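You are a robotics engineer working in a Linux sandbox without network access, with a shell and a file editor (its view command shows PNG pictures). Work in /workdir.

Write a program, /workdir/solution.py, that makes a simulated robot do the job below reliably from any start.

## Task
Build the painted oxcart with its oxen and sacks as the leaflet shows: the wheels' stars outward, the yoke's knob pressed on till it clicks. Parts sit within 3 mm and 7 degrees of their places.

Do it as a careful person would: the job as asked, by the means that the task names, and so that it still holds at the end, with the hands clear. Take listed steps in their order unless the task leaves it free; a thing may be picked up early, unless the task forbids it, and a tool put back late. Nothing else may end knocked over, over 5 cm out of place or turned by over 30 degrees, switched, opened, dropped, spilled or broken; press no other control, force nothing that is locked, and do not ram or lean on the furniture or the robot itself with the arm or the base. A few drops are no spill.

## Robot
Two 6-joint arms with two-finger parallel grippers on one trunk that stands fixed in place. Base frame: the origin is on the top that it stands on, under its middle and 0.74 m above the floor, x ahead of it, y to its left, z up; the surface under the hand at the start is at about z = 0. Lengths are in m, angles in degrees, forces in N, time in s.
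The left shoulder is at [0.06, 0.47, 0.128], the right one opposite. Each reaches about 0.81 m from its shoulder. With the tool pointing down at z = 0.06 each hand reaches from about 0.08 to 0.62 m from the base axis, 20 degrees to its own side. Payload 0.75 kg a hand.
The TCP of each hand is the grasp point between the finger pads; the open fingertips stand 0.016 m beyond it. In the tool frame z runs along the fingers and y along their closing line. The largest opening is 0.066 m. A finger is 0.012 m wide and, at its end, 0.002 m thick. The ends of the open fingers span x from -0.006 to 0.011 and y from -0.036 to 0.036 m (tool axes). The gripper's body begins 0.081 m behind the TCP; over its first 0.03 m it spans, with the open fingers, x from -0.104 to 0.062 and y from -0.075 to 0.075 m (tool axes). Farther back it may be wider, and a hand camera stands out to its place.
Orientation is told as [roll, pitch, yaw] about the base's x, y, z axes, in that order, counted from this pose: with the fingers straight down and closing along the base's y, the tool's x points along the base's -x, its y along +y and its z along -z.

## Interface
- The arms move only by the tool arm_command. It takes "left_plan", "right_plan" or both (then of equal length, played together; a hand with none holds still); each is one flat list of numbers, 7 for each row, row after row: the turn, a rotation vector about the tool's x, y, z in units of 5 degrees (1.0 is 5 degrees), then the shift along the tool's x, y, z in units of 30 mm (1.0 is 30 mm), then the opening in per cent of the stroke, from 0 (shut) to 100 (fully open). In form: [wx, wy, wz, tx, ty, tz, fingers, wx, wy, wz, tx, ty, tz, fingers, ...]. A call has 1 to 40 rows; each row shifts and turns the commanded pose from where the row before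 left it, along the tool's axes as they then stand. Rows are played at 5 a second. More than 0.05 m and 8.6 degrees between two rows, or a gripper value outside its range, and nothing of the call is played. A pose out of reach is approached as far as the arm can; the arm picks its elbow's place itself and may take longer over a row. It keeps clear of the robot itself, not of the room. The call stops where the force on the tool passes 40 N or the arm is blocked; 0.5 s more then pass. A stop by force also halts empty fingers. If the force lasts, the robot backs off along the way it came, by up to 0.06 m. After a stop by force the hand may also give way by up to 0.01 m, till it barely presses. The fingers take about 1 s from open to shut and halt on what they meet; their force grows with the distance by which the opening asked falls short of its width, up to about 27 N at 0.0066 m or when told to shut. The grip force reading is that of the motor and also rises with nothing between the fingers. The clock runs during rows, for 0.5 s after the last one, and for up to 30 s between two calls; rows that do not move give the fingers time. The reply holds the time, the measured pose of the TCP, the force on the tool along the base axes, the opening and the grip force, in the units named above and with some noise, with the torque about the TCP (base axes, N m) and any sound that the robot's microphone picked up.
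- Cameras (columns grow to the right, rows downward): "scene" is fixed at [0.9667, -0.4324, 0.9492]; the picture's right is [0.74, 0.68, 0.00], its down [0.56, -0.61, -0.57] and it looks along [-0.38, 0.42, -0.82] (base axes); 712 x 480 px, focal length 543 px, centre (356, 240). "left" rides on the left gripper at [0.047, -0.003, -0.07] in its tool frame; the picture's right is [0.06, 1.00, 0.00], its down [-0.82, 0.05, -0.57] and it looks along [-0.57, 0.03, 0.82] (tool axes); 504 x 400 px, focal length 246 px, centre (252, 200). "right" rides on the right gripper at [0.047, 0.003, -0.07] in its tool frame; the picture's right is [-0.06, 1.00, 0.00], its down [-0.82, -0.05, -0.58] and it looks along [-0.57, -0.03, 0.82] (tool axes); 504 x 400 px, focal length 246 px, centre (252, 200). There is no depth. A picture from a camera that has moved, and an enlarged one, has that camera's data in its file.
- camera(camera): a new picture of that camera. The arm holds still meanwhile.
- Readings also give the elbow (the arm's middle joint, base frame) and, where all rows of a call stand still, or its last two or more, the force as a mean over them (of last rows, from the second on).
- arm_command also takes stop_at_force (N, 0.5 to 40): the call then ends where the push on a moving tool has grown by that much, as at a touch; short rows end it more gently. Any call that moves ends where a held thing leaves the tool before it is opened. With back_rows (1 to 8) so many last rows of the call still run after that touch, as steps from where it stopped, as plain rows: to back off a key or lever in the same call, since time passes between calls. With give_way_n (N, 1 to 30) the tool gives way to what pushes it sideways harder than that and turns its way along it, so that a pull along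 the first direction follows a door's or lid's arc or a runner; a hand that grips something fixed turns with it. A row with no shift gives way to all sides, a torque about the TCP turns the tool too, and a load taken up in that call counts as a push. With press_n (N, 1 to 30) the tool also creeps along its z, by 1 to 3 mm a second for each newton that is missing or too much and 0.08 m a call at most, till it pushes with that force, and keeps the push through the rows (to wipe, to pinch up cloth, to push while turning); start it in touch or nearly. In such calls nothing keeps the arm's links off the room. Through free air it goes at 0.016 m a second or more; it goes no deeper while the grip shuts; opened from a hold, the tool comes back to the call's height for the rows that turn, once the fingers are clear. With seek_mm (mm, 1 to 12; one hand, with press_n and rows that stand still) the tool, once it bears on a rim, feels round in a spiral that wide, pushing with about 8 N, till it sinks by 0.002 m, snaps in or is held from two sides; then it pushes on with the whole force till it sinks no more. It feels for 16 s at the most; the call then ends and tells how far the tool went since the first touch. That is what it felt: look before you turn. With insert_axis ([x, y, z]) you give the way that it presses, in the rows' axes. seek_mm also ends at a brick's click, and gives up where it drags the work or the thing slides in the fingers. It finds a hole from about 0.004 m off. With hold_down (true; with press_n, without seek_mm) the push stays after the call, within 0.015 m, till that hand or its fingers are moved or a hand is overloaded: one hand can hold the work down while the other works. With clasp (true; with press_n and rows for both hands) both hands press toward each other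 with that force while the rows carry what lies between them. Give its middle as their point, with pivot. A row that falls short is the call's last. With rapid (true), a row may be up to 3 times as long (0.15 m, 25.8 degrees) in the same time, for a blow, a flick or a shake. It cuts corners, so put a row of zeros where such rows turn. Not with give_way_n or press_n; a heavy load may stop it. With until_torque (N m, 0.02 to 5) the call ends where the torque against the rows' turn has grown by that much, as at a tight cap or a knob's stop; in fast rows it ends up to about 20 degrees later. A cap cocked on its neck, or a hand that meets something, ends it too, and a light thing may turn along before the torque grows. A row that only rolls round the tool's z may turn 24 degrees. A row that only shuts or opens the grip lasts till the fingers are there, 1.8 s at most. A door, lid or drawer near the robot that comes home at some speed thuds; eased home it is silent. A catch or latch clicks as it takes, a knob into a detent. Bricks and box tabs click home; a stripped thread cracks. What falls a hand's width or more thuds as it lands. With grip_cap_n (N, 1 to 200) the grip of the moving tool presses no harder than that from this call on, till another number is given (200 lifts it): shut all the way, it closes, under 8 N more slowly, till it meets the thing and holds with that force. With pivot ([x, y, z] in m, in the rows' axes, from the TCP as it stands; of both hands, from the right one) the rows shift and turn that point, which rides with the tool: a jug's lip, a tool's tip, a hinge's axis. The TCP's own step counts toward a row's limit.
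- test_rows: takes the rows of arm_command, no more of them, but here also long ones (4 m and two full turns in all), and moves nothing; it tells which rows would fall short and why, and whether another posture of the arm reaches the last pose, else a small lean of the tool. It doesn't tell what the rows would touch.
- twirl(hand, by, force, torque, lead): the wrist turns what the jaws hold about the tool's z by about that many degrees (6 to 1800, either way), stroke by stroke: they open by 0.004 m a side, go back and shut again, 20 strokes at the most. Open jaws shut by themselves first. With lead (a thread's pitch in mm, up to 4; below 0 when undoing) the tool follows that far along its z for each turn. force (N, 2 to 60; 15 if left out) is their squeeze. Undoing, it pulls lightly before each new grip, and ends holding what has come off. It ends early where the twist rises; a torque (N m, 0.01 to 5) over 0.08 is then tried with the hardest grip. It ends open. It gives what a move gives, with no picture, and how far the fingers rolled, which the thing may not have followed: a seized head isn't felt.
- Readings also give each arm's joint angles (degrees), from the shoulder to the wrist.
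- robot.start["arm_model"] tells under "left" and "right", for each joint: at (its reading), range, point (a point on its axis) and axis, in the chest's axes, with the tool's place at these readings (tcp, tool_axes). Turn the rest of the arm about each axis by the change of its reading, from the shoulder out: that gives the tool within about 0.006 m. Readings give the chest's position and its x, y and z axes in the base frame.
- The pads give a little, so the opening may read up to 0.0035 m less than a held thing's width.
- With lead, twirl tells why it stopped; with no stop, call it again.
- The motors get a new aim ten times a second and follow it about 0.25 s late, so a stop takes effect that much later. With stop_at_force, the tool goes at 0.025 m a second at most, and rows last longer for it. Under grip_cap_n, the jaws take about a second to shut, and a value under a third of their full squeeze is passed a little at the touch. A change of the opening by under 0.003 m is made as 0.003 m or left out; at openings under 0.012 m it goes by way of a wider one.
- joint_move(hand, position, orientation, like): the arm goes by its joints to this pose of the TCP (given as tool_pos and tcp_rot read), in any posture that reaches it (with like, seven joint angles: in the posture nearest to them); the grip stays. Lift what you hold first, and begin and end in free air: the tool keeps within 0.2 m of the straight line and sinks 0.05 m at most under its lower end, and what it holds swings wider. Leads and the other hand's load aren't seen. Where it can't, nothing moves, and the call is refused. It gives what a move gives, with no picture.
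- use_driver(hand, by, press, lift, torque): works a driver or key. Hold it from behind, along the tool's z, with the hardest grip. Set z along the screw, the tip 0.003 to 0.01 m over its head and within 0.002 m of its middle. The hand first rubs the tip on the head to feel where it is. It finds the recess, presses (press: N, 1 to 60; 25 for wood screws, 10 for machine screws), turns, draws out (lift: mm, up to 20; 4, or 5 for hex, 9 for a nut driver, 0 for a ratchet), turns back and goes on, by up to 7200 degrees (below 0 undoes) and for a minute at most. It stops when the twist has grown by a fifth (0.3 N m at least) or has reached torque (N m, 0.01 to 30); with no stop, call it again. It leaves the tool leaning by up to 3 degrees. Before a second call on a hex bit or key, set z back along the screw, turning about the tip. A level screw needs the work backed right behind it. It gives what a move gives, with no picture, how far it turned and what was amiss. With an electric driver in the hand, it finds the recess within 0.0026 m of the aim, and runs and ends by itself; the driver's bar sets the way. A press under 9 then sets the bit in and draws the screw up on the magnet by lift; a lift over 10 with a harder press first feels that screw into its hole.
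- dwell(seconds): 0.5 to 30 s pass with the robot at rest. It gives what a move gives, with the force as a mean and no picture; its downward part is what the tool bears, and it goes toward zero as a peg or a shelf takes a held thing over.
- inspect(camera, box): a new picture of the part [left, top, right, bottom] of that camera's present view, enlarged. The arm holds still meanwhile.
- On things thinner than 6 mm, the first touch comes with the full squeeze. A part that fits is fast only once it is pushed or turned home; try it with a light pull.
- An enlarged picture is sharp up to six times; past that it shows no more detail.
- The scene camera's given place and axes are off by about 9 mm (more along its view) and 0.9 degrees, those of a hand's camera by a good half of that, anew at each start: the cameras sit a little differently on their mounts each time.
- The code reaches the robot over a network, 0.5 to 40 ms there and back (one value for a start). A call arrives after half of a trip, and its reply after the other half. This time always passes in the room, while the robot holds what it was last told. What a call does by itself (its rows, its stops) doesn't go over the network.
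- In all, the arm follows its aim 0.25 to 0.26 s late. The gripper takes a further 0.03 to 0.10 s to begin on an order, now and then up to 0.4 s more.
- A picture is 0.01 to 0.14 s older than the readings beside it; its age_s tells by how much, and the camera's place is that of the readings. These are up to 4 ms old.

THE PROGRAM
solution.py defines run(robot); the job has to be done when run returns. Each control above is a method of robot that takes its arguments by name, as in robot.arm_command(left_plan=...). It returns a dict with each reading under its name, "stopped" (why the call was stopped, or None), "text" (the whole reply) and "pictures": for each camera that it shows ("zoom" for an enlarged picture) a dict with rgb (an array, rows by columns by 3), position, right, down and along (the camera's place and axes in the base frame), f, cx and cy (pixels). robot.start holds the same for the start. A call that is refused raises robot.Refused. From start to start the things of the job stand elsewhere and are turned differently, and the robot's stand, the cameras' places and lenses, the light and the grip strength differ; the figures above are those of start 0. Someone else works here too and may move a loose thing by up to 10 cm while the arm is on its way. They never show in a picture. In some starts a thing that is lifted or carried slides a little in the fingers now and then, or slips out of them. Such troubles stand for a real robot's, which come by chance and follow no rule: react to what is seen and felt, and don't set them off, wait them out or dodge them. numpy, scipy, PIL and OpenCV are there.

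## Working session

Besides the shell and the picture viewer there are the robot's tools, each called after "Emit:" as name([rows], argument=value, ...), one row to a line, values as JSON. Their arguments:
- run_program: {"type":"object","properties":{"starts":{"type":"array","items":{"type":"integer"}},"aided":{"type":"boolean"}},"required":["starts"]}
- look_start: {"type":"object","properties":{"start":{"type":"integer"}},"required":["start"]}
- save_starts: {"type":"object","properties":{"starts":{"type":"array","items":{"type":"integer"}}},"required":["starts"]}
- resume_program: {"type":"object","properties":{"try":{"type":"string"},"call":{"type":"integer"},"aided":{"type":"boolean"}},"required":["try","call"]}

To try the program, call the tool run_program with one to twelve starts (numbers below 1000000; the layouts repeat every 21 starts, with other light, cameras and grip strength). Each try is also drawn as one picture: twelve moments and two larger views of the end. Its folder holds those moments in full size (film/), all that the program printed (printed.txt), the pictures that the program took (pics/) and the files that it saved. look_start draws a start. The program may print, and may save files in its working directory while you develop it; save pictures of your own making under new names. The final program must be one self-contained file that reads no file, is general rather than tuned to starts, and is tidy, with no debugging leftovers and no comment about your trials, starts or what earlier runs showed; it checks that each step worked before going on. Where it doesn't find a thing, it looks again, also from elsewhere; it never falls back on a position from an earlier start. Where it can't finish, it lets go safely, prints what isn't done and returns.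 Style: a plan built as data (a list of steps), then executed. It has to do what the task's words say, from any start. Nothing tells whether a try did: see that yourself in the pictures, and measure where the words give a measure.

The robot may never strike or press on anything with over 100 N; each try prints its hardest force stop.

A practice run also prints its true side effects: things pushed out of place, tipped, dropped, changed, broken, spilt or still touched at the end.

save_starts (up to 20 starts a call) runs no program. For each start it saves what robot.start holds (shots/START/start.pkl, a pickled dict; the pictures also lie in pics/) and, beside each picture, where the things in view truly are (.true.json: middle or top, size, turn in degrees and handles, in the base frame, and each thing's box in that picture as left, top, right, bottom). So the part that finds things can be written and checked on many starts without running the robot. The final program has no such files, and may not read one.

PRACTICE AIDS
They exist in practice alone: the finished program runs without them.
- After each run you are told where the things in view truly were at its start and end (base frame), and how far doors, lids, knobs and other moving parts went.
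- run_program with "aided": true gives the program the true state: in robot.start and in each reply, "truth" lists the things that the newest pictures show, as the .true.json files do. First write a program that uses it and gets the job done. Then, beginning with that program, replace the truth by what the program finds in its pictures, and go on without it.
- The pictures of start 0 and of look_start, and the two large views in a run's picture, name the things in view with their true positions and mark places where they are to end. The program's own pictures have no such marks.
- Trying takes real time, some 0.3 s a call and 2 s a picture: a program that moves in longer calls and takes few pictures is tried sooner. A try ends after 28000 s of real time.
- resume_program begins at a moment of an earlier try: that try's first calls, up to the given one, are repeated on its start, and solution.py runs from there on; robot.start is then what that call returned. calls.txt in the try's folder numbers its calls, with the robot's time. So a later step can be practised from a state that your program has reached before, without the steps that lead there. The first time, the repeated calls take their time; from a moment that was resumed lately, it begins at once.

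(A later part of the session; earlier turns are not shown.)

```bash
cd /workdir; cat src/g_plan.py src/h_shop.py
```

```text
# ---------------------------------------------------------------- planning grips and ways

PICK_GAP, RELEASE_GAP, STAND_OFF, LIFT = 7 * MM, 4 * MM, 45 * MM, 35 * MM
LONGEST_SPAN, BASE_RADIUS = 0.596, 0.135
PALM_ENDS = np.array([[0, -75, -88], [0, 75, -88], [-104, 0, -115], [60, 0, -80]]) * MM
SIGHT = unit([-0.45, 0, 0.9])
# Ways to raise the arm for a journey: degrees at the shoulder, and at the elbow to draw the hand in as well.
RAISES = ((0, 0), (3, 0), (8, 8), (7, 0), (18, 16), (15, 0), (25, 0), (38, 0))

# A stance is where a tool stands, how wide its jaws are open and the way that it can come and leave by.
Stance = namedtuple("Stance", "cost tool opening way_out")


@lru_cache(maxsize=None)
def gripper_cloud():
    """Points on the gripper, closer together near the tips; how each moves with the jaws; the margin it needs."""
    rows = []
    for kind, side in GRIPPER:
        points = SHAPES[kind].skin(2 * MM if side else 6 * MM)
        away = points - PINCH - 25 * MM * EZ
        cells = (8 * np.c_[unit(away), np.log(norm(away))]).round()
        points = points[np.unique(cells, axis=0, return_index=True)[1]]
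        rows.append(np.c_[points, np.full(len(points), side / 2)])
    rows = np.random.default_rng(0).permutation(np.vstack(rows))
    return rows[:, :3], np.outer(rows[:, 3], EY), 0.04 * norm(rows[:, :3] - PINCH)


def carry_all(poses, points):
    return points @ np.swapaxes(poses[..., :3, :3], -1, -2) + poses[..., None, :3, 3]


def shift_all(poses, by):
    poses = poses.copy()
    poses[..., :3, 3] += by
    return poses


def room_for(tools, openings, bodies, every=1, far=0.016):
    """How far the gripper stays clear of everything at each of these poses."""
    points, slides, margins = (v[::every] for v in gripper_cloud())
    points = carry_all(tools, points + np.multiply.outer(openings, slides))
    return (clearance(points, bodies, far) - margins).min(-1)


def elbow_room(arm, tools, bodies):
    """How far upper arm and forearm stay clear of everything with the tool at each of these poses."""
    q, shoulder = arm.joints(tools)[0] + arm.offsets[:6], arm.shoulder + arm.offsets[9:12]
    pitch = q[:, 1] + UPPER_BEND
    elbow = shoulder + UPPER_ARM * np.c_[np.sin(pitch) * np.cos(q[:, 0]), np.sin(pitch) * np.sin(q[:, 0]), np.cos(pitch)]
    points = np.r_[np.linspace(shoulder, elbow, 9)[3:], np.linspace(elbow, tools[:, :3, 3] - WRIST * tools[:, :3, 2], 9)]
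    return clearance(points, bodies, 0.055).min(0) - 0.04


def strain(arm, tools, slack=0.0):
    """How awkward each tool pose is for the arm; endless where it is out of reach."""
    q, span = arm.joints(tools)
    cost = ((np.maximum(span - 0.53, 0) / 0.035) ** 3 + (np.maximum(35 * DEG - q[..., 4], 0) / 0.2) ** 2
            + 0.25 * q[..., 3] ** 2 + 0.08 * q[..., 5] ** 2 + 0.8 * (1 + tools[..., 2, 2])
            + (np.maximum(tools[..., 2, :3] @ SIGHT + 0.3, 0) / 0.35) ** 2)
    clear_of_base = norm((carry_all(tools, PALM_ENDS) - arm.shoulder)[..., :2]).min(-1) > BASE_RADIUS
    return np.where(clear_of_base & (span < LONGEST_SPAN + slack) & ((q > JOINT_LOW) & (q < JOINT_HIGH)).all(-1), cost, np.inf)


@lru_cache(maxsize=None)
def grips_for(kind):
    """All ways to pinch a kind of part: tool poses in the part's frame, widths and costs."""
    grips = []
    for hold in KINDS[kind].holds:
        for flip, angle in itertools.product(BOTH, range(0, 360, 5 if kind == "yoke" else 10)):
            turn = tool_rotation(flip * hold.closing, rot(hold.closing * angle * DEG)[abs(hold.closing).argmin()])
            grips.append((pose(np.array(hold.point) * MM - turn @ PINCH, turn), hold.width * MM, hold.cost))
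    tools, widths, costs = map(np.array, zip(*grips))
    points, slides, _ = gripper_cloud()
    points = carry_all(tools, points + np.multiply.outer(widths, slides))
    fits = SHAPES[kind].clearance(points.reshape(-1, 3), MM).reshape(len(tools), -1).min(1) > -2.5 * MM
    return tools[fits], widths[fits], costs[fits]


def twins(kind, place, count=36):
    """Poses that look the same as the given one; of a round thing, this many."""
    count = KINDS[kind].fold or count
    return place @ np.array([flat_pose(0, 0, 0, 2 * np.pi * k / count) for k in range(count)])


def landings(kind, place, outer_side=0):
    """The poses in which a part may be let go at a place: an ox set on an edge of its base rocks upright.

    Into a pocket, which has an outer side, an ox goes with a corner of that side first, and well clear of the rim.
    """
    if kind not in OXEN:
        return twins(kind, place)
    rolls = -outer_side * np.array([9, 11.5, 14]) if outer_side else (0, -5, 5, -9, 9, -14, 14)
    poses = []
    for roll, pitch in itertools.product(rolls, (3.5, -3.5) if outer_side else (0,)):
        toward = np.sign([pitch, -roll, 0])
        corner, clear = (toward * [41, 14, 0] - 16 * EX) * MM, toward * [3, 3.7, 0] * MM * abs(outer_side)
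        poses.append(pose(corner - clear, rot(EY * pitch * DEG) @ rot(EX * roll * DEG)) @ pose(-corner))
    return place @ np.array(poses)


def stances(arm, places, grips, openings, lead, bodies, askew=(), slack=0.0):
    """The best stance for each grip on a part at any of these places, as {number of the grip: stance}.

    The part is to be moved by lead from there. Where the shutting jaws can turn the part straight, they may
    stand askew: by pairs of a turn about the vertical and a lean (degrees). The margins are cut by slack.
    """
    exact, tools, costs = places[None] @ grips[:, None] @ pose(PINCH), [], []
    for turn, lean in ((0, 0), *askew):
        tool = exact.copy()
        tool[..., :3, :3] = rot(EZ * turn * DEG) @ exact[..., :3, :3] @ rot(EX * lean * DEG)
        tools.append(tool @ pose(-PINCH))
        costs.append(0.7 * strain(arm, tools[-1], slack) + 0.3 * strain(arm, shift_all(tools[-1], lead), slack)
                     + (turn ** 2 + lean ** 2) / 250 + 0.7 * (lean != 0))
    tipping = 40 * (places[:, 2, 2].max() - places[:, 2, 2])
    tools, costs = np.concatenate(tools, 1), np.concatenate(costs + tipping, 1)
    usable = np.isfinite(costs)
    room = elbow_room(arm, tools[usable], bodies)
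    costs[usable] += (np.maximum(0.01 - room, 0) / 0.007) ** 2
    usable[usable] = room + 3 * slack > 0
    numbers, tools, costs = np.nonzero(usable)[0], tools[usable], costs[usable]
    for every in (40, 8, 1):
        room = room_for(tools, openings[numbers], bodies, every)
        numbers, tools, costs, room = (v[room + slack > 0.5 * MM] for v in (numbers, tools, costs, room))
    costs = costs + (np.maximum(5 * MM - room, 0) / (3 * MM)) ** 2
    order = np.lexsort((costs, numbers))
    order = order[np.arange(len(order)) - np.searchsorted(numbers[order], numbers[order]) < 2]
    numbers, tools, costs, room = (v[order] for v in (numbers, tools, costs, room))
    found = {}
    for upward in (0.5, 0, 1):
        ways = unit(upward * EZ - (1 - upward) * tools[:, :3, 2])
        passing = np.array([shift_all(tools, ways * STAND_OFF * part) for part in (0.2, 0.45, 0.7, 1)])
        left = room_for(passing, openings[numbers], bodies, 3).min(0)
        narrowing = np.maximum(np.minimum(room, 5 * MM) - left, 0)
        totals = costs + 0.1 * strain(arm, passing[-1], slack) + (narrowing / (2 * MM)) ** 2
        for number, total, tool, way, spare in zip(numbers, totals, tools, ways, left):
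            if spare + slack > 0.5 * MM and total < (found[number].cost - 0.1 if number in found else np.inf):
                found[number] = Stance(total, tool, openings[number], way)
    return found


def joint_line(a, b):
    count = 1 + int(norm((b - a) / [3.2, 3.2, 4.5, 7, 6, 7]) / DEG)
    return np.linspace(a, b, count + 1)[1:]


def route(arm, goal, bodies):
    """Joint angles that lead to the goal's: clear of the things on the way, but with a load low near the table's edge."""
    load = carry(arm.held.local, arm.held.shape.skin(8 * MM)) if arm.held else PINCH[None]
    width = arm.width if arm.held else arm.opening

    def room_along(tools):
        return np.minimum(room_for(tools, width, bodies, 4, 0.035), clearance(carry_all(tools, load), bodies, 0.03).min(1))

    ends, best = np.array([arm.tool.pose, arm.tool_at(goal)]), (np.inf, None)
    least, tightest = min(0, room_along(ends)[0] - MM), min(0, elbow_room(arm, ends, bodies).min() - 2 * MM)
    for raises in sorted(itertools.product(RAISES, repeat=2), key=lambda pair: pair[0][0] + pair[1][0]):
        cost = (raises[0][0] + raises[1][0]) / 30
        if cost >= best[0]:
            break
        high = [q + np.array([0, -min(lift * DEG, max(q[1] - JOINT_LOW[1], 0)), fold * DEG, 0, 0, 0])
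                for q, (lift, fold) in zip((arm.q, goal), raises)]
        corners = [arm.q, *high, goal]
        path = np.vstack([joint_line(a, b) for a, b in zip(corners, corners[1:]) if (a != b).any()] or [goal])
        tools = np.array([arm.tool_at(q) for q in np.vstack([path, (path[1:] + path[:-1]) / 2])])
        room = room_along(tools)
        cost += np.sum((np.maximum(0.025 - room, 0) / 0.015) ** 4)
        if arm.held:
            cost += np.clip((tools[:, 0, 3] - 0.5) / 0.15, 0, 1) ** 2 @ tools[:, 2, 3]
        if cost < best[0] and room.min() > least and (elbow_room(arm, tools[len(path):], bodies)[2:-2] > tightest).all():
            best = cost, path
    if best[1] is None:
        raise Trouble(f"the {arm.hand} arm has no clear way")
    return best[1]


def pointing_at(point, ahead, rolls):
    """Tool poses from all sides above that bring a point of the tool's frame to the given one."""
    turns = [rot(EZ * heading * DEG) @ rot(-EY * tilt * DEG) @ DOWN @ rot(EZ * roll * DEG)
             for heading, tilt, roll in itertools.product(range(0, 360, 20), range(5, 70, 12), rolls)]
    return np.array([pose(point - turn @ ahead, turn) for turn in turns])


def viewpoints(arm, point, distance, bodies):
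    """Tool poses from which the hand's camera has a clear view of the point, the easiest first."""
    tools = pointing_at(point, SIGHT * distance + arm.eye.local[:3, 3], (0, 180))
    costs = strain(arm, tools) + 3 * (1 + tools[:, 2, :3] @ SIGHT)
    tools = tools[np.argsort(costs)[:np.isfinite(costs).sum()]]
    tools = tools[elbow_room(arm, tools, bodies) > 0]
    lines = point - np.multiply.outer(np.linspace(0.03, distance, 20), tools[:, :3, :3] @ SIGHT)
    return tools[(room_for(tools, STROKE, bodies, 4, 0.045) > 0.03) & (clearance(lines, bodies, MM).min(0) > 0)]


# ---------------------------------------------------------------- what stands where

ON_TABLE = spread(0.01, 0.01, 10, 30, 30, 0.01)
FREE = spread(4, 4, 6, 5, 5, 2)
PANELS = ("side", "gate")
RACKED = ("wheel", "stake", *PANELS)
SNUG = ("linchpin", "stake", "yoke", *PANELS)
LOOSE_KINDS = ("white ox", "black ox", "yoke", "sack", "sack", "linchpin", "linchpin", "knob")


class Workshop:
    """The arms, the cameras and a model of the things on the table, kept true by looking."""

    def __init__(self, robot):
        self.robot, shots = robot, robot.start["pictures"]
        self.arms = {hand: Arm(robot, hand) for hand in SIDE}
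        self.scene = Frame(camera_pose(shots["scene"]))
        self.views = {hand: Picture(shots[hand], arm.eye) for hand, arm in self.arms.items()}
        self.views["scene"] = Picture(shots["scene"], self.scene)
        self.bed, self.leaflet, self.floors, self.things, self.lost = Body("bed"), Body("leaflet"), [], [], []
        self.homes, self.false_finds = {}, []

    def around(self, *without):
        return [body for body in self.things if body not in without]

    def in_sight(self, *without):
        """All that may hide something: the things, the arms, and the deep shade in the closed cart."""
        closed = sum(body.kind in PANELS and body.carrier is self.bed for body in self.things) == 4
        return (self.around(*without) + [body for arm in self.arms.values() for body in arm.bodies]
                + [Body("shade", pose(), self.bed)] * closed)

    def loose_parts(self):
        return [body for body in self.things if KINDS[body.kind].holds and body.carrier is None]

    def other(self, arm):
        return self.arms[OTHER[arm.hand]]

    def leaflet_shift(self):
        """How far the leaflet's foot and middle are from where they stood."""
        spots = [0 * EX, -0.125 * EX]
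        return carry(self.leaflet.pose, spots) - carry(self.homes[self.leaflet], spots)

    def shoot(self, camera, centre=None, radius=None):
        """A new picture: the whole view, or enlarged round a point."""
        view = self.views[camera]
        if centre is None:
            return Picture(self.robot.camera(camera=camera)["pictures"][camera], view.eye)
        pixel, depth = view.project(centre)
        half = view.size / 2 * np.clip(2 * radius * view.f / max(depth, 0.02) / view.size[1], 1 / 6, 0.9)
        pixel = np.clip(pixel, half + 0.01, view.size - half - 0.01)
        reply = self.robot.inspect(camera=camera, box=np.r_[pixel - half, pixel + half].tolist())
        return Picture(reply["pictures"]["zoom"], view.eye)

    # -- getting about

    def go(self, arm, q, gain):
        arm.follow(route(arm, q, self.around(arm.held) + self.other(arm).bodies), gain)
        distance, angle = gap_between(arm.tool.pose, arm.tool_at(q))
        if distance > 0.012 or angle > 3 * DEG: note("! journey miss", distance / MM, angle / DEG, (arm.q - q) / DEG, arm.bias / DEG)  # dev
        if distance > 0.025 or angle > 6 * DEG:
            arm.start_afresh()
            raise Trouble(f"the {arm.hand} arm didn't get where it was sent")

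    def travel(self, arm, tool):
        if not self.other(arm).held:
            self.park(self.other(arm))
        self.go(arm, arm.path_through([tool])[0], 0.3)

    def park(self, *arms):
        for arm in arms:
            rest = np.array([15 * SIDE[arm.hand], -25, 5, 0, 105, 0]) * DEG
            if norm(arm.q - rest) > 10 * DEG:
                self.go(arm, rest, 0)

    # -- finding

    def spot(self, body, camera, whole, spots=None):
        """Look closely where the body may be; returns how sure the best find is, and its pose."""
        others, best = self.in_sight(body), (0.0, None)
        for place in spots or likely_spots(whole, body, others, 5):
            pictures = [self.shoot(name, place, 1.6 * body.shape.radius) for name in dict.fromkeys((camera, "scene"))]
            quality, found = identify(pictures, body, place, others, self.floors)
            quality *= (0.6 if camera == "scene" else 0.8) ** sum(
                kind == body.kind and norm(place - middle) < 0.015 + body.shape.radius / 2 for kind, middle in self.false_finds)
            best = max(best, (quality, found), key=lambda find: find[0])
            if best[0] > 0.55:
                break
        note("spot", body.kind, camera, round(best[0], 2))  # dev
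        return best

    def find_fixture(self, body, whole, near):
        spots = [spot for spot in likely_spots(whole, body, self.in_sight(body), 4) if norm(spot - near) < 0.25]
        quality, place = self.spot(body, "scene", whole, [near, *spots])
        if quality < 0.1:
            raise Trouble(f"the {body.kind} isn't to be seen")
        body.pose = flat_pose(*place[:2, 3], 0, yaw_of(place))
        self.things = self.around(body) + [body]
        fit([(whole, body)], {body: ON_TABLE}, self.in_sight(), (20, 12, 8, 5))
        return body

    def survey(self):
        """Find the bed, the trays and all parts, and set the scene camera right by them."""
        self.things, self.floors, self.lost, whole = [], [], [], self.shoot("scene")
        camera = {self.scene: spread(0.7, 0.7, 0.7, 10, 10, 10)}
        centre = self.find_fixture(self.bed, whole, np.r_[TABLE.mean(0), 0.05]).pose[:3, 3]
        fit([(whole, self.bed)], {self.bed: ON_TABLE, **camera}, self.in_sight(), (15, 10, 6, 4))
        full = [self.find_fixture(Body(f"full {hand} tray"), whole, centre + [0, 0.3 * side, 0.05]) for hand, side in SIDE.items()]
        fit(self.sights([whole], self.things), {**dict.fromkeys(self.things, ON_TABLE), **camera}, self.in_sight(), (15, 10, 6, 4))
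        trays = [Body(hand + " tray", tray.pose) for hand, tray in zip(SIDE, full)]
        racked = [Body(kind, place, tray) for side, tray in zip(SIDE.values(), trays) for kind, place in racked_parts(-side)]
        self.floors, self.things = [self.bed, *trays], [self.bed, *trays, *racked]
        floors = dict.fromkeys(self.floors, ON_TABLE)
        sights = self.sights([self.shoot("scene", body.middle, 0.8 * body.shape.radius) for body in self.floors], self.things)
        fit(sights, {**floors, **camera}, self.in_sight(), (12, 8, 5, 3, 2, 1))
        for part in racked:
            part.ride_on(None)
        self.find_fixture(self.leaflet, whole, centre + [-0.33, 0, 0.135])
        self.follow_fixtures()

    def regain(self, part, place):
        part.pose = place
        self.lost.remove(part)
        self.things.append(part)

    def seek_lost(self, camera):
        whole, found = self.shoot(camera), []
        for part in list(self.lost):
            quality, place = self.spot(part, camera, whole)
            if quality > (0.22 if camera == "scene" else 0.33):
                self.regain(part, place)
                found.append(part)
        for part in sorted(found, key=lambda part: part.middle[1]):
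            self.confirm(part)

    def confirm(self, part, *guesses):
        """Check a find from a second side; it may turn out to lie otherwise, or not to be there."""
        for arm in sorted(self.arms.values(), key=lambda arm: norm(arm.shoulder - part.middle)):
            if not arm.held and self.view(arm, part.middle, 0.17 + part.shape.radius):
                break
        else:
            return
        self.look(arm)
        pictures, tries = [self.shoot(camera, part.middle, 1.6 * part.shape.radius) for camera in (arm.hand, "scene")], []
        for place in (part.pose, *guesses, identify(pictures, part, part.middle, self.in_sight(part), self.floors)[1]):
            if place is not None:
                part.pose = place
                result = fit(self.sights(pictures, [part]), {part: FREE}, self.in_sight(), (6, 4, 2.5, 1.5))
                tries.append((result.merit(part), result.share([part], arm.eye), part.pose))
        note("confirmed", part.kind, np.array([t[:2] for t in tries]).ravel())  # dev
        part.pose = max(tries, key=lambda t: t[0])[2]
        if max(t[1] for t in tries) < (0.5 if part.kind in ("linchpin", "knob") else 0.22):
            self.lose(part)

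    def search(self):
        """Look for the lost parts in the seats they were at, from above, and with the hands' cameras all over the table."""
        self.follow_fixtures()
        for part, step in itertools.product(list(self.lost), PLAN):
            last, seat = part.pose, self.bed.pose @ step.place
            if part in self.lost and part.kind == step.kind and gap_between(last, seat)[0] < step.depth + 0.012:
                self.regain(part, seat)
                self.confirm(part, last)
        if self.lost:
            self.park(*self.arms.values())
            self.seek_lost("scene")
        for (x, y), arm in itertools.product(((0.45, 0.36), (0.48, 0.14), (0.6, 0.34), (0.45, 0.52), (0.34, 0.12)), self.arms.values()):
            if self.lost and not arm.held and self.view(arm, np.array([x, y * SIDE[arm.hand], 0.02]), 0.3):
                self.look(arm)
                self.seek_lost(arm.hand)

    def lose(self, part):
        note("! lost", part.kind)  # dev
        for arm in self.arms.values():
            arm.held = None if arm.held is part else arm.held
        part.ride_on(None)
        self.things.remove(part)
        self.lost.append(part)
        self.false_finds.append((part.kind, part.middle))

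    def missing(self, part, picture):
        """Whether a picture that should show the part doesn't."""
        trial = Body(part.kind, part.pose)
        agreeing, expected = fit([(picture, trial)], {trial: FREE}, self.in_sight(part), (4, 2)).count([trial])
        return agreeing < (0.3 * expected - 3 if part.carrier is None else 0.2 * expected - 6)

    def follow_fixtures(self):
        """Find the bed, the trays and the leaflet anew; returns a picture of each."""
        fixtures = (*self.floors, self.leaflet)
        pictures = [self.overview(body) for body in fixtures]
        for body, picture in zip(fixtures, pictures):
            if not self.track(body, picture):
                self.park(*self.arms.values())
                if not self.track(body, self.overview(body)):
                    self.track(self.find_fixture(body, self.shoot("scene"), body.middle), self.overview(body))
        return pictures

    def review(self):
        """Check that everything still stands where it is thought to, and look for what doesn't."""
        pictures, count = self.follow_fixtures(), len(self.lost)
        for part in [body for body in self.things if KINDS[body.kind].holds and body.carrier in (None, self.bed)]:
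            showing = [picture for picture in pictures if picture.shows(picture.project(part.middle)[0], 20)]
            if all(self.missing(part, picture) for picture in showing):
                if self.missing(part, self.shoot("scene", part.middle, 1.3 * part.shape.radius)):
                    self.lose(part)
        if len(self.lost) > count:
            self.search()

    # -- measuring

    @staticmethod
    def sights(pictures, bodies):
        return [(picture, body) for picture in pictures for body in bodies if picture.may_show(body)]

    def mount_camera(self, arm):
        """Measure how the hand's camera sits by the fingers' outlines."""
        sights = []
        for opening in (0.014, 0.036, STROKE):
            arm.grip(opening)
            picture = self.shoot(arm.hand)
            sights += [(picture, Body(finger.kind, finger.local, arm.tool)) for finger in arm.fingers]
        given, tries = arm.eye.local, []
        for ahead in (0, -10 * MM, 10 * MM):
            arm.eye.local = given @ pose(ahead * EZ)
            result = fit(sights, {arm.eye: spread(0.4, 0.4, 0.4, 8, 8, 8)}, [], (8, 6, 4, 3, 2, 1, 0.6))
            tries.append((result.share([finger for _, finger in sights]), arm.eye.local))
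        arm.eye.local = max(tries, key=lambda t: t[0])[1]
        note("mount", arm.hand, max(t[0] for t in tries), arm.eye.local[:3, 3] / MM)  # dev

    def overview(self, floor):
        return self.shoot("scene", floor.middle, 0.75 * floor.shape.radius)

    def track(self, floor, picture):
        """Follow the bed, a tray or the leaflet if it has slid a little; returns whether it was seen."""
        believed, tries = floor.pose, []
        for reaches in ((3, 2, 1), (12, 8, 5, 3, 2, 1), (28, 20, 12, 8, 5, 3, 2, 1)):
            floor.pose = believed
            tries.append((fit([(picture, floor)], {floor: ON_TABLE}, self.in_sight(), reaches).share([floor]), floor.pose))
            if tries[-1][0] > (0.85 if floor is self.leaflet else 0.7):
                break
        share, floor.pose = max(tries, key=lambda t: t[0])
        if len(tries) > 1: note("track", floor.kind, np.array([t[0] for t in tries]), twist_between(believed, floor.pose)[2:5] / TWIST_UNITS[2:5])  # dev
        return share > 0.42

    def seen_at(self, tray, point):
        """Where a new picture shows this point of a tray, which may have been tipped."""
        trial = Body(tray.kind, tray.pose)
        fit([(self.overview(tray), trial)], {trial: spread(2, 2, 1, 2, 2, 6)}, self.in_sight(tray), (12, 8, 5, 3, 1.5))
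        return carry(trial.pose @ inv(tray.pose), point)

    def look(self, arm, part=None, doubt=FREE):
        """Measure the tool, the bed and a part together, from the hand's camera and the scene camera."""
        floor = min(self.floors, key=lambda body: norm(body.middle - carry(arm.eye.pose, 0.1 * EZ)))
        pictures = [self.overview(floor), self.shoot(arm.hand)]
        if part:
            cameras = ("scene", arm.hand) if part.shape.radius < 0.04 else ("scene",)
            pictures += [self.shoot(camera, part.middle, part.shape.radius + 0.012) for camera in cameras]
        if not self.track(floor, pictures[0]):
            raise Trouble(f"the {floor.kind} has been moved")
        loose = {arm.tool: arm.expect(), **dict.fromkeys(self.floors, spread(0.01, 0.01, 0.3, 1, 1, 0.01))}
        marks = [body for body in self.around(part) if body in self.floors or body.carrier is self.bed and body.kind in SNUG]
        if np.trace(loose[arm.tool][:3, :3]) > (2.5 * DEG) ** 2:
            self.get_bearings(arm, pictures[1], loose[arm.tool])
        reach = max(4, 2.5 * np.sqrt(np.diag(loose[arm.tool]) @ [0.02, 0.02, 0.02, 1, 1, 1]) / MM)
        sights = self.sights(pictures, marks) + self.sights(pictures[::2], arm.fingers)
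        if part:
            sights, loose[part], before = sights + self.sights(pictures, [part]), doubt, part.local
        result = fit(sights, loose, self.in_sight(), [r for r in (14, 9, 6, 4, 2.5, 1.5, 0.8) if r <= reach])
        if part:
            slipped = part is arm.held and np.dot(mismatch(part.kind, before, part.local), (1, 0.02)) > 1.5 * MM
            if slipped or min(result.credit(part, eye) for eye in (arm.eye, self.scene)) < 0.7:
                self.catch_up(arm, part, pictures, Frame(before, part.carrier).pose)
                result = fit(sights, loose, self.in_sight(), (1.5, 0.8))
            if part.kind == "sack":
                self.steady(part, before if part is arm.held else pose())
            part.local = nearest_twin(part.kind, part.local, before)
        show(self, arm, pictures, marks, [part] if part else [], result)  # dev
        if result.share(marks + [part], arm.eye) > 0.3:
            arm.learn(result.covariance[arm.tool])
        arm.tool.pose = arm.tool_at(arm.q)
        return result

    def steady(self, sack, attitude):
        """The cart's shade hides how a sack leans: keep its middle as seen, and its attitude as given."""
        foot, middle = carry(inv(self.bed.pose) @ sack.pose, [5 * MM * EZ]), sack.shape.middle
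        if SHAPES["shade"].clearance(foot, MM)[0] < 0 and mismatch("sack", attitude, sack.local)[1] < 8 * DEG:
            sack.local = shifted(attitude, carry(sack.local, middle) - carry(attitude, middle))

    def catch_up(self, arm, part, pictures, before):
        """Choose between a part that has stayed, one that was followed, and one that has turned or slid farther."""
        pivot = arm.tool.pose @ pose(PINCH) if part is arm.held else pose(part.middle, rot(EX * np.pi / 2))
        changes = [pose(rotation=rot(EY * angle * DEG)) for angle in (0, 12, -12, 26, -26, 45, -45, 70, -70, 180)]
        changes += [pose(8 * MM * s * axis) for s in BOTH for axis in (EX, EZ)]
        tries = []
        for part.pose in [before, part.pose] + [pivot @ change @ inv(pivot) @ before for change in changes]:
            reaches = (7, 4, 2.5, 1.5) if len(tries) > 1 else (1.5, 1.5)
            result = fit(self.sights(pictures, [part]), {part: spread(6, 6, 6, 5, 5, 5)}, self.in_sight(), reaches)
            head_start = (0.15 * result.count([part])[0] + 10 - min(result.merit(part), 0)) * max(1 - len(tries) / 2, 0)
            turned = min(mismatch(part.kind, before, part.pose)[1] / DEG, 40)
            tries.append((result.merit(part) + head_start - 0.6 * turned, part.pose))
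        note("catch up", np.array([t[0] for t in tries]).round())  # dev
        part.pose = max(tries, key=lambda t: t[0])[1]

    def get_bearings(self, arm, picture, doubt):
        """Bring a tool that may be degrees off roughly in line with its camera's picture."""
        believed, axes, tries = arm.tool.pose, arm.eye.pose[:3, :2], []
        marks = [body for body in self.things if body.kind != "leaflet"]
        for turn in itertools.product((0, -4, 4), repeat=2):
            arm.tool.pose = nudged(believed, np.r_[axes @ turn * DEG, 0, 0, 0])
            result = fit(self.sights([picture], marks), {arm.tool: doubt}, self.in_sight(), (20, 14, 9, 6, 3))
            tries.append((result.share(marks), arm.tool.pose))
            if tries[-1][0] > 0.55:
                break
        note("bearings", np.array([t[0] for t in tries]))  # dev
        arm.tool.pose = max(tries, key=lambda t: t[0])[1]

    def view(self, arm, point, distance=0.2, choice=0):
        """Carry the hand's camera to where it sees the point; choice 0 is the easiest place and 1 the hardest."""
        tools = viewpoints(arm, point, distance, self.things)
        if len(tools):
            self.park(self.other(arm))
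            arm.opening = STROKE
            self.travel(arm, tools[int(choice * (len(tools) - 1))])
        return len(tools) > 0

    def calibrate(self, arm):
        """Learn the arm's errors from looks at its tray and at the bed."""
        tray = next(body for body in self.floors if body.kind.startswith(arm.hand))
        deck = carry(self.bed.pose, np.array([AXLE_X, 0, DECK_TOP]) * MM)
        racks = carry(tray.pose, [0.05, -0.03 * SIDE[arm.hand], 0.06])
        stops = ((racks, 0.24, 0), (deck, 0.2, 0), (racks, 0.2, 0.3), (deck, 0.16, 0.3), (deck, 0.16, 0.6))
        for number, (point, distance, choice) in enumerate(stops):
            seen = self.view(arm, point, distance, choice)
            if number == 0:
                self.mount_camera(arm)
            if seen:
                try:
                    self.look(arm)
                except Trouble:
                    self.review()

    def prepare(self):
        for arm in self.arms.values():
            arm.glide(shifted(arm.tool.pose, EZ * max(0.0, 0.31 - arm.tool.pose[2, 3])), 0.03, 0)
            self.park(arm)
        self.survey()
        for arm in self.arms.values():
            self.calibrate(arm)
        self.review()
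        self.homes = {body: body.pose for body in (*self.floors, self.leaflet)}
        self.lost += [Body(kind, pose()) for kind in LOOSE_KINDS]
        self.search()
```

```bash
cd /workdir; cat src/i_move.py
```

```text
# ---------------------------------------------------------------- choosing the next move

# A move takes a part in one stance and gives it up in another: where a step says, or to the move of the other hand.
Move = namedtuple("Move", "cost arm part grip width pick put step receiver", defaults=(None,) * 8)
Push = namedtuple("Push", "cost arm body stance point by", defaults=(None,) * 5)
DETOUR, HANDOVER = 3.0, 6.0
ASKEW = {**dict.fromkeys(OXEN, [(turn, 0) for turn in (-10, 10, -20, 20)]), **dict.fromkeys(RACKED, [(0, -3.5), (0, 3.5)]),
         "yoke": [(0, -5), (0, 5)]}
FIRM_RESTS = {"linchpin": (1,), "stake": (1,), "side": (1,), "gate": (1,), "knob": (0, 1)}
# What can be slid with the shut fingertips: the middle and the radius of its footing, and the points (mm)
# to push it at, each with the way to push and the ways that the fingers should point.
Slide = namedtuple("Slide", "middle radius touches")
Touch = namedtuple("Touch", "point way pointing", defaults=([-EZ],))
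SLIDES = {
    "leaflet": Slide(-0.08 * EX, 0.2, [
        *(Touch((-14, y, 28), -EX) for y in range(-180, 181, 45)),
        *(Touch((x, s * 212, -30 - 1.7 * x), unit([ahead, -s, 0]), [-1.1 * EX, -0.62 * s * EY])
          for x in (-65, -90, -105) for s in BOTH for ahead in (0, 0.25, -0.12))]),
    "bed": Slide(-0.015 * EX, 0.128, [
        *(Touch((x, s * 88, 10), -s * EY) for x in (-142, -75, -15, 60, 140) for s in BOTH),
        *(Touch((AXLE_X + e * 6, s * 72, AXLE_Z - 11), -e * EX) for e in BOTH for s in BOTH),
        *(Touch((-6, s * 30, 78), -EX) for s in BOTH), Touch((POLE_PIN_X - 5, 0, 94), EX)]),
    **{hand + " tray": Slide(np.array([0.085, -0.035 * s, 0]), 0.12, [Touch((105, -y * s, 19), s * EY) for y in (3.4, 63.4)])
       for hand, s in SIDE.items()}}


def cheapest(moves):
    return min([Move(np.inf), *moves], key=lambda move: move.cost)


def slid(body, point, by):
    """Where a body ends when a fingertip carries this point of it along."""
    slide, place = SLIDES[body.kind], body.pose
    for _ in range(5):
        middle, lever = carry(place, slide.middle), place[:3, :3] @ (point - slide.middle) * [1, 1, 0]
        turn = np.cross(lever, by / 5) / (slide.radius ** 2 + lever @ lever)
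        place = pose(middle + by / 5 - np.cross(turn, lever), rot(turn)) @ pose(-middle) @ place
    return place


def few_best(found, count):
    return sorted(found, key=lambda number: found[number].cost)[:count]


def few_of_each_hold(found, tools):
    holds = defaultdict(list)
    for number in few_best(found, None):
        holds[tuple(carry(tools[number], PINCH).round(4))].append(number)
    return [number for numbers in holds.values() for number in numbers[:16:4]]


def well_apart(a, b):
    """Whether two hands could work at these tool poses without meeting."""
    gaps = norm(carry_all(a, PINCH - np.outer((0, 0.09, 0.2), EZ)) - carry_all(b, PINCH - np.outer((0, 0.09, 0.2), EZ)))
    return (gaps > (0.018, 0.115, 0.22)).all(-1)


class Planner:
    """Works out which arm takes which part by which grip, and how to change grip where no one grip will do."""

    def __init__(self, shop):
        self.shop, self.arms = shop, list(shop.arms.values())
        # Tool poses that the present step has been tried from, and its detours; other ways come to be preferred.
        self.tried, self.detours = [], 0

    def lead_of(self, step):
        return self.shop.bed.pose[:3, :3] @ step.way * -(step.depth + step.lead)

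    def staleness(self, tool):
        return 3 * sum(np.exp(-np.sum(((tool - other)[:3] / [0.8, 0.8, 0.8, 0.03]) ** 2)) for other in self.tried)

    def options(self, part, grips, places, gaps, lead, askew=()):
        """For each arm, its stances for the part at these places, with one of these gaps between part and open jaws."""
        (tools, widths, costs), others = grips, self.shop.around(part)
        bodies, found = others + [Body(part.kind, places[0])], {arm: {} for arm in self.arms}
        slack = 2.5 * MM * any(arm.held is part and len(tools) == 1 for arm in self.arms)
        for arm, gap in itertools.product(self.arms, gaps):
            openings = np.minimum(widths + 2 * gap, STROKE)
            reachable = stances(arm, places, tools, openings, lead, bodies, askew, slack)
            if not reachable:
                continue
            numbers, standing_at = list(reachable), np.array([stance.tool for stance in reachable.values()])
            shut = [room_for(shift_all(standing_at, lead * share), widths[numbers], others, 2) for share in np.linspace(0, 1, 5)]
            half_shut = room_for(standing_at, (widths + openings)[numbers] / 2, others, 2)
            for (n, stance), room in zip(reachable.items(), np.min([*shut, half_shut], 0)):
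                if room + slack > -1.5 * MM:
                    cost = stance.cost + costs[n] + self.staleness(stance.tool) + (max(3 * MM - room, 0) / (2 * MM)) ** 2
                    found[arm][n] = cheapest([stance._replace(cost=cost), found[arm].get(n, Move(np.inf))])
        return found

    def picks(self, part, place):
        gap, askew = PICK_GAP, ASKEW.get(part.kind, ())
        if part.kind == "wheel" and place[2, 2] < -0.7:
            gap, askew = 1.5 * PICK_GAP, [(0, s * lean) for s in BOTH for lean in (15, 22, 30)]
        if part.kind in OXEN and place[2, 2] > 0.9:
            return self.options(part, grips_for(part.kind), landings(part.kind, place), [2 * PICK_GAP], LIFT * EZ, askew)
        return self.options(part, grips_for(part.kind), twins(part.kind, place), [gap], LIFT * EZ, askew)

    def puts(self, part, grips, step):
        places = landings(part.kind, self.shop.bed.pose @ step.place, np.sign(step.place[1, 3] * step.depth))
        gaps = RELEASE_GAP * np.array([1] if part.kind not in OXEN else [1, 2, 3.3] if step.depth else [3.3])
        return self.options(part, grips, places, gaps, self.lead_of(step))

    def beginnings(self, part):
        """The grips that a part can be taken by, with their stances; of a held part, the one that it is in."""
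        for arm in self.arms:
            if arm.held is part:
                grips = inv(part.local)[None], np.array([arm.width + MM]), np.zeros(1)
                return grips, {arm: {0: Stance(0, None, 0, None)}}
        return grips_for(part.kind), self.picks(part, part.pose)

    @staticmethod
    def paired(part, grips, picks, puts, step):
        return cheapest(Move(picks[arm][n].cost + puts[arm][n].cost - grips[2][n], arm, part, grips[0][n], grips[1][n],
                             picks[arm][n], puts[arm][n], step) for arm in picks for n in picks[arm].keys() & puts[arm].keys())

    def free_places(self, part, keep_clear):
        """Poses in which the part would rest firmly, well away from everything else."""
        spots = np.array(list(itertools.product(np.arange(0.3, 0.6, 0.03), np.arange(-0.45, 0.5, 0.025), [0.03])))
        others, places = self.shop.around(part) + keep_clear, []
        for rest, turn in rest_rotations(part.kind, 20):
            if rest not in FIRM_RESTS.get(part.kind, (0,)):
                continue
            bottom = (part.shape.points @ turn[2]).min()
            foot = np.unique((part.shape.skin(6 * MM) @ turn.T / 0.01 * [1, 1, 0]).round(), axis=0)
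            foot = np.unique((foot[:, None] + box(-1, 1, -1, 1, 0, 0)).reshape(-1, 3), axis=0) * 0.01 + spots[:, None]
            levels = floor_height(foot, self.shop.floors)
            foot[..., 2] = levels + 3 * MM
            room = clearance(np.array([foot + EZ * z for z in (0, 0.02, 0.045, 0.07)]), others, 2 * MM).min((0, 2))
            places += [pose((*spot[:2], level.max() - bottom), turn)
                       for spot, level, free in zip(spots, levels, room) if free > MM and np.ptp(level) < MM]
        return np.array(places).reshape(-1, 4, 4)

    def by_way_of_table(self, part, grips, picks, puts=None):
        """The move to a free place from which the part can be taken on to one of the puts, or just out of the way."""
        bed = self.shop.bed.pose
        places = self.free_places(part, [] if puts else [Body("work space", bed)])
        turns, drop = twins(part.kind, pose(), 12), (2.5 if part.carrier else 1) * MM * (part.shape.radius < 0.04)

        def least(tools, options):
            return np.min([np.full(len(places), np.inf)] + [
                strain(arm, places[:, None] @ (turns @ tools[n])).min(1) + found[n].cost
                for arm, found in options.items() for n in few_best(found, 30)], 0)

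        middles, crowding = carry_all(places, part.shape.middle[None])[:, 0], np.zeros(len(places))
        for other in self.shop.loose_parts() if not puts else []:
            crowding += 3 * np.exp(-(norm(middles - other.middle) / (0.05 + part.shape.radius)) ** 4)
        bounds = crowding + least(grips[0], picks) + (least(grips_for(part.kind)[0], puts) if puts else 0)
        best = Move(np.inf)
        for k in np.argsort(bounds)[:150:3]:
            if bounds[k] + 1 >= best.cost:
                break
            stop = Step("a free place", part.kind, inv(bed) @ shifted(places[k], EZ * drop), -EZ, 0, 25 * MM)
            move = self.paired(part, grips, picks, self.puts(part, grips, stop), stop)
            if move.arm and puts:
                onward = self.paired(part, grips_for(part.kind), self.picks(part, places[k]), puts, None)
                move = move._replace(cost=move.cost + onward.cost)
            best = cheapest([best, move._replace(cost=move.cost + crowding[k])])
        return best._replace(cost=best.cost + DETOUR)

    def by_way_of_other_hand(self, part, grips, picks, puts):
        """The move that passes the part to the other hand, which sets it in or passes it back in a better grip."""
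        (tools, widths, costs), turns = grips_for(part.kind), twins(part.kind, pose(), 8)
        attitudes = Rotation.random(600, random_state=len(self.tried)).as_matrix()
        meetings = np.array([pose((0.44, 0, 0.28), attitude) for attitude in attitudes])
        aloft, moves = pose(EZ), []
        for giver in [arm for arm in picks if picks[arm]]:
            taker, onward = self.shop.other(giver), np.full(len(tools), np.inf)
            for n in few_best(puts[giver], 20):
                beside = well_apart(turns[:, None] @ tools[n], tools).any(0) & (widths == widths[n])
                onward[beside] = np.minimum(onward, puts[giver][n].cost + costs + HANDOVER + 2)[beside]
            for n, stance in puts[taker].items():
                onward[n] = min(onward[n], stance.cost)
            numbers = np.repeat(np.flatnonzero(np.isfinite(onward)), len(turns))
            seconds = np.tile(turns, (len(numbers) // len(turns), 1, 1)) @ tools[numbers]
            openings = np.minimum(widths[numbers] + 2 * PICK_GAP, STROKE)
            for n in few_of_each_hold(picks[giver], grips[0]):
                grip, width = grips[0][n], grips[1][n]
                opening = min(width + 2 * RELEASE_GAP, STROKE)
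                hand = [Body(kind, aloft @ grip @ pose(EY * side * opening / 2)) for kind, side in GRIPPER]
                rows = np.flatnonzero(well_apart(grip, seconds))
                rows = rows[np.argsort(onward[numbers[rows]], kind="stable")[:1200]]
                room = np.min([room_for(aloft @ seconds[rows] @ pose(-EZ * back), openings[rows], hand, 3)
                               for back in (0, 0.025, 0.07)], 0)
                rows, room = rows[room > 3 * MM][:300], room[room > 3 * MM][:300]
                if not len(rows):
                    continue
                totals = (strain(giver, meetings @ grip)[:, None] + strain(taker, meetings[:, None] @ seconds[rows])
                          + onward[numbers[rows]] + (np.maximum(10 * MM - room, 0) / (4 * MM)) ** 2)
                for m in np.argsort(totals.min(1))[:30]:
                    k = rows[totals[m].argmin()]
                    both = meetings[m] @ np.array([grip, seconds[k]])
                    if room_for(both, STROKE, self.shop.around(part), 4, 0.04).min() > 0.025:
                        give, take = (Stance(0, tool, wide, -1.7 * tool[:3, 2]) for tool, wide in zip(both, (opening, openings[k])))
                        moves.append(Move(picks[giver][n].cost + totals[m].min() + HANDOVER, giver, part, grip, width,
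                                          picks[giver][n], give, None, Move(0, taker, part, seconds[k], widths[numbers[k]], take)))
                        break
        return cheapest(moves)

    def in_the_way(self, step):
        """The part that is in a hand, or else those that lie where the step's part has to pass, the nearest first."""
        goal, lead = self.shop.bed.pose @ step.place, self.lead_of(step)
        sweep = [Body(step.kind, shifted(goal, lead * share + EZ)) for share in np.linspace(0, 1, 6)]
        return [arm.held for arm in self.arms if arm.held] or [
            part for part in sorted(self.shop.loose_parts(), key=lambda part: gap_between(part.pose, goal)[0])
            if clearance(carry(part.pose, part.shape.skin(5 * MM)) + EZ, sweep, 6 * MM).min() < 5 * MM]

    def clear_lane(self):
        """The move that takes away a part lying close beside the bed, so that the bed can slide."""
        bed = self.shop.bed
        return cheapest(self.set_aside(part) for part in self.shop.loose_parts()
                        if bed.shape.clearance(carry(inv(bed.pose) @ part.pose, part.shape.points), 0.03).min() < 0.025)

    def nearer_arm(self, part):
        return min(self.arms, key=lambda arm: norm(arm.shoulder - part.middle))

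    def parts_for(self, steps):
        """The parts to choose from for the first step, so that the later ones are left parts on their side."""
        parts = [part for part in self.shop.loose_parts() if part.kind == steps[0].kind]
        goals = [(self.shop.bed.pose @ step.place)[:3, 3] for step in steps if step.kind == steps[0].kind]
        order = min(itertools.permutations(parts), key=lambda order: sum(
            norm(goal - self.nearer_arm(part).shoulder) ** 8 for goal, part in zip(goals, order)))
        return self.in_the_way(steps[0])[:1] or [part for part in parts if self.nearer_arm(part) is self.nearer_arm(order[0])]

    def set_aside(self, part, resting=None):
        """The move toward laying the part down in a free place, which the resting arm is not to do."""
        grips, picks = self.beginnings(part)
        move = self.by_way_of_table(part, grips, {arm: picks[arm] for arm in picks if arm is not resting})
        if move.arm:
            return move
        places = self.free_places(part, [Body("work space", self.shop.bed.pose)])
        puts = self.options(part, grips_for(part.kind), places[::1 + len(places) // 30], [RELEASE_GAP], LIFT * EZ)
        return self.by_way_of_other_hand(part, grips, picks, {**puts, resting: {}})

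    def next_move(self, step, parts):
        if parts[0].kind != step.kind:
            return self.set_aside(parts[0])
        choices = [(part, *self.beginnings(part)) for part in parts]
        neighbours = [part for part in self.shop.loose_parts() if part not in parts]
        if neighbours and not any(any(picks.values()) for _, _, picks in choices):
            return self.set_aside(min(neighbours, key=lambda part: norm(part.middle - parts[0].middle) - part.shape.radius))
        best = cheapest(self.paired(part, grips, picks, self.puts(part, grips, step), step) for part, grips, picks in choices)
        for detour, price in ((self.by_way_of_table, DETOUR), (self.by_way_of_other_hand, HANDOVER)):
            for part, grips, picks in choices:
                if best.cost > price + 3:
                    move = detour(part, grips, picks, self.puts(part, grips_for(part.kind), step))
                    best = cheapest([best, move._replace(cost=move.cost + self.detours * price / DETOUR)])
        if not best.arm:
            best = self.set_aside(parts[0], self.shop.other(self.easiest_put(step, parts[0]).arm))
        return best if best.arm else self.set_aside(parts[0])

    def easiest_put(self, step, part):
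        """The easiest way to set the part in from above, whatever its grip."""
        puts, goal = self.puts(part, grips_for(part.kind), step), Body(part.kind, step.place, self.shop.bed)
        nearest = self.nearer_arm(goal)
        out_of_reach = Move(20 + 100 * max(norm(goal.middle - nearest.shoulder) - 0.6, 0), nearest)
        return cheapest([out_of_reach] + [Move(max(2, stance.cost) + HANDOVER * (arm is not self.nearer_arm(part)), arm)
                                          for arm in puts for stance in puts[arm].values() if stance.tool[2, 2] < -0.33])

    def next_press(self, part):
        """The move that lays a flat of the fingers on top of the part, as level as the arm allows."""
        above = carry(part.pose, EZ * (part.shape.points[:, 2].max() + 3 * MM))
        ways = list(itertools.product(FLATS, (0, -5, 5, -10, 10), range(0, 360, 5)))
        tools = np.array([pose(above, rot(EZ * heading * DEG) @ rot(EY * slope * DEG) @ DOWN) @ inv(flat)
                          for (flat, _), slope, heading in ways])
        openings = np.array([opening for (_, opening), _, _ in ways])
        return cheapest(Move(stance.cost + (ways[n][1] / 7) ** 2 + self.staleness(stance.tool), arm, part, ways[n][0][0], pick=stance)
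                        for arm in self.arms
                        for n, stance in stances(arm, pose()[None], tools, openings, LIFT * EZ, self.shop.around(part)).items())

    def next_push(self, body, trouble):
        """The push that lessens trouble() the most, if one is worth it."""
        things, now, best = self.shop.things, body.pose, Push(trouble() - 1)
        standing_by = [other for other in things if body not in other.chain()]
        hull = np.vstack([carry(inv(now) @ other.pose, other.shape.skin(0.012)) for other in self.shop.around(*standing_by)])
        hull[:, 2] = np.maximum(hull[:, 2], 8 * MM)
        # The leaflet may be brushed as long as it hasn't gone far back.
        leeway = 0.011 if self.shop.leaflet_shift()[:, 0].min() > -0.035 else 0.007

        def squeeze(place):
            """Grows as the body comes near other things."""
            room = np.array([other.shape.clearance(carry(inv(other.pose) @ place, hull), 0.012).min() for other in standing_by])
            return np.sum(((0.012 - room) / [leeway if other is self.shop.leaflet else 0.005 for other in standing_by]) ** 4)

        at_first = squeeze(now)
        for point, way, pointing in SLIDES[body.kind].touches:
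            point, way = np.array(point) * MM, now[:3, :3] @ way
            tools = inv(now) @ pointing_at(carry(now, point) - way * 0.013, TIP, (0, 90, 180, 270))
            tools = tools[(tools[:, :3, 2] @ np.transpose(pointing) > 0.25).all(1)]
            found = {arm: list(stances(arm, now[None], tools, np.zeros(len(tools)), way * 0.02, things).values()) for arm in self.arms}
            for distance in (0.012, 0.025, 0.033, 0.04, 0.05, 0.06, 0.075, 0.09):
                after = slid(body, point, way * distance)
                tighter = max(squeeze(after) - at_first, 0)
                if tighter > 4 or gap_between(now, after)[1] > 14 * DEG:
                    break
                body.pose = after
                cost = trouble() + 15 * distance + tighter
                for arm in [arm for arm in found if found[arm] and cost < best.cost]:
                    ends = np.array([shifted(stance.tool, way * distance) for stance in found[arm]])
                    costs = cost + 0.2 * (strain(arm, ends) + [stance.cost for stance in found[arm]])
                    costs[(room_for(ends, 0, things, 2) < MM) | (elbow_room(arm, ends, things) < 0)] = np.inf
                    best = cheapest([best, Push(costs.min(), arm, body, found[arm][costs.argmin()], point, way * distance)])
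                body.pose = now
        return best if best.arm else None
```

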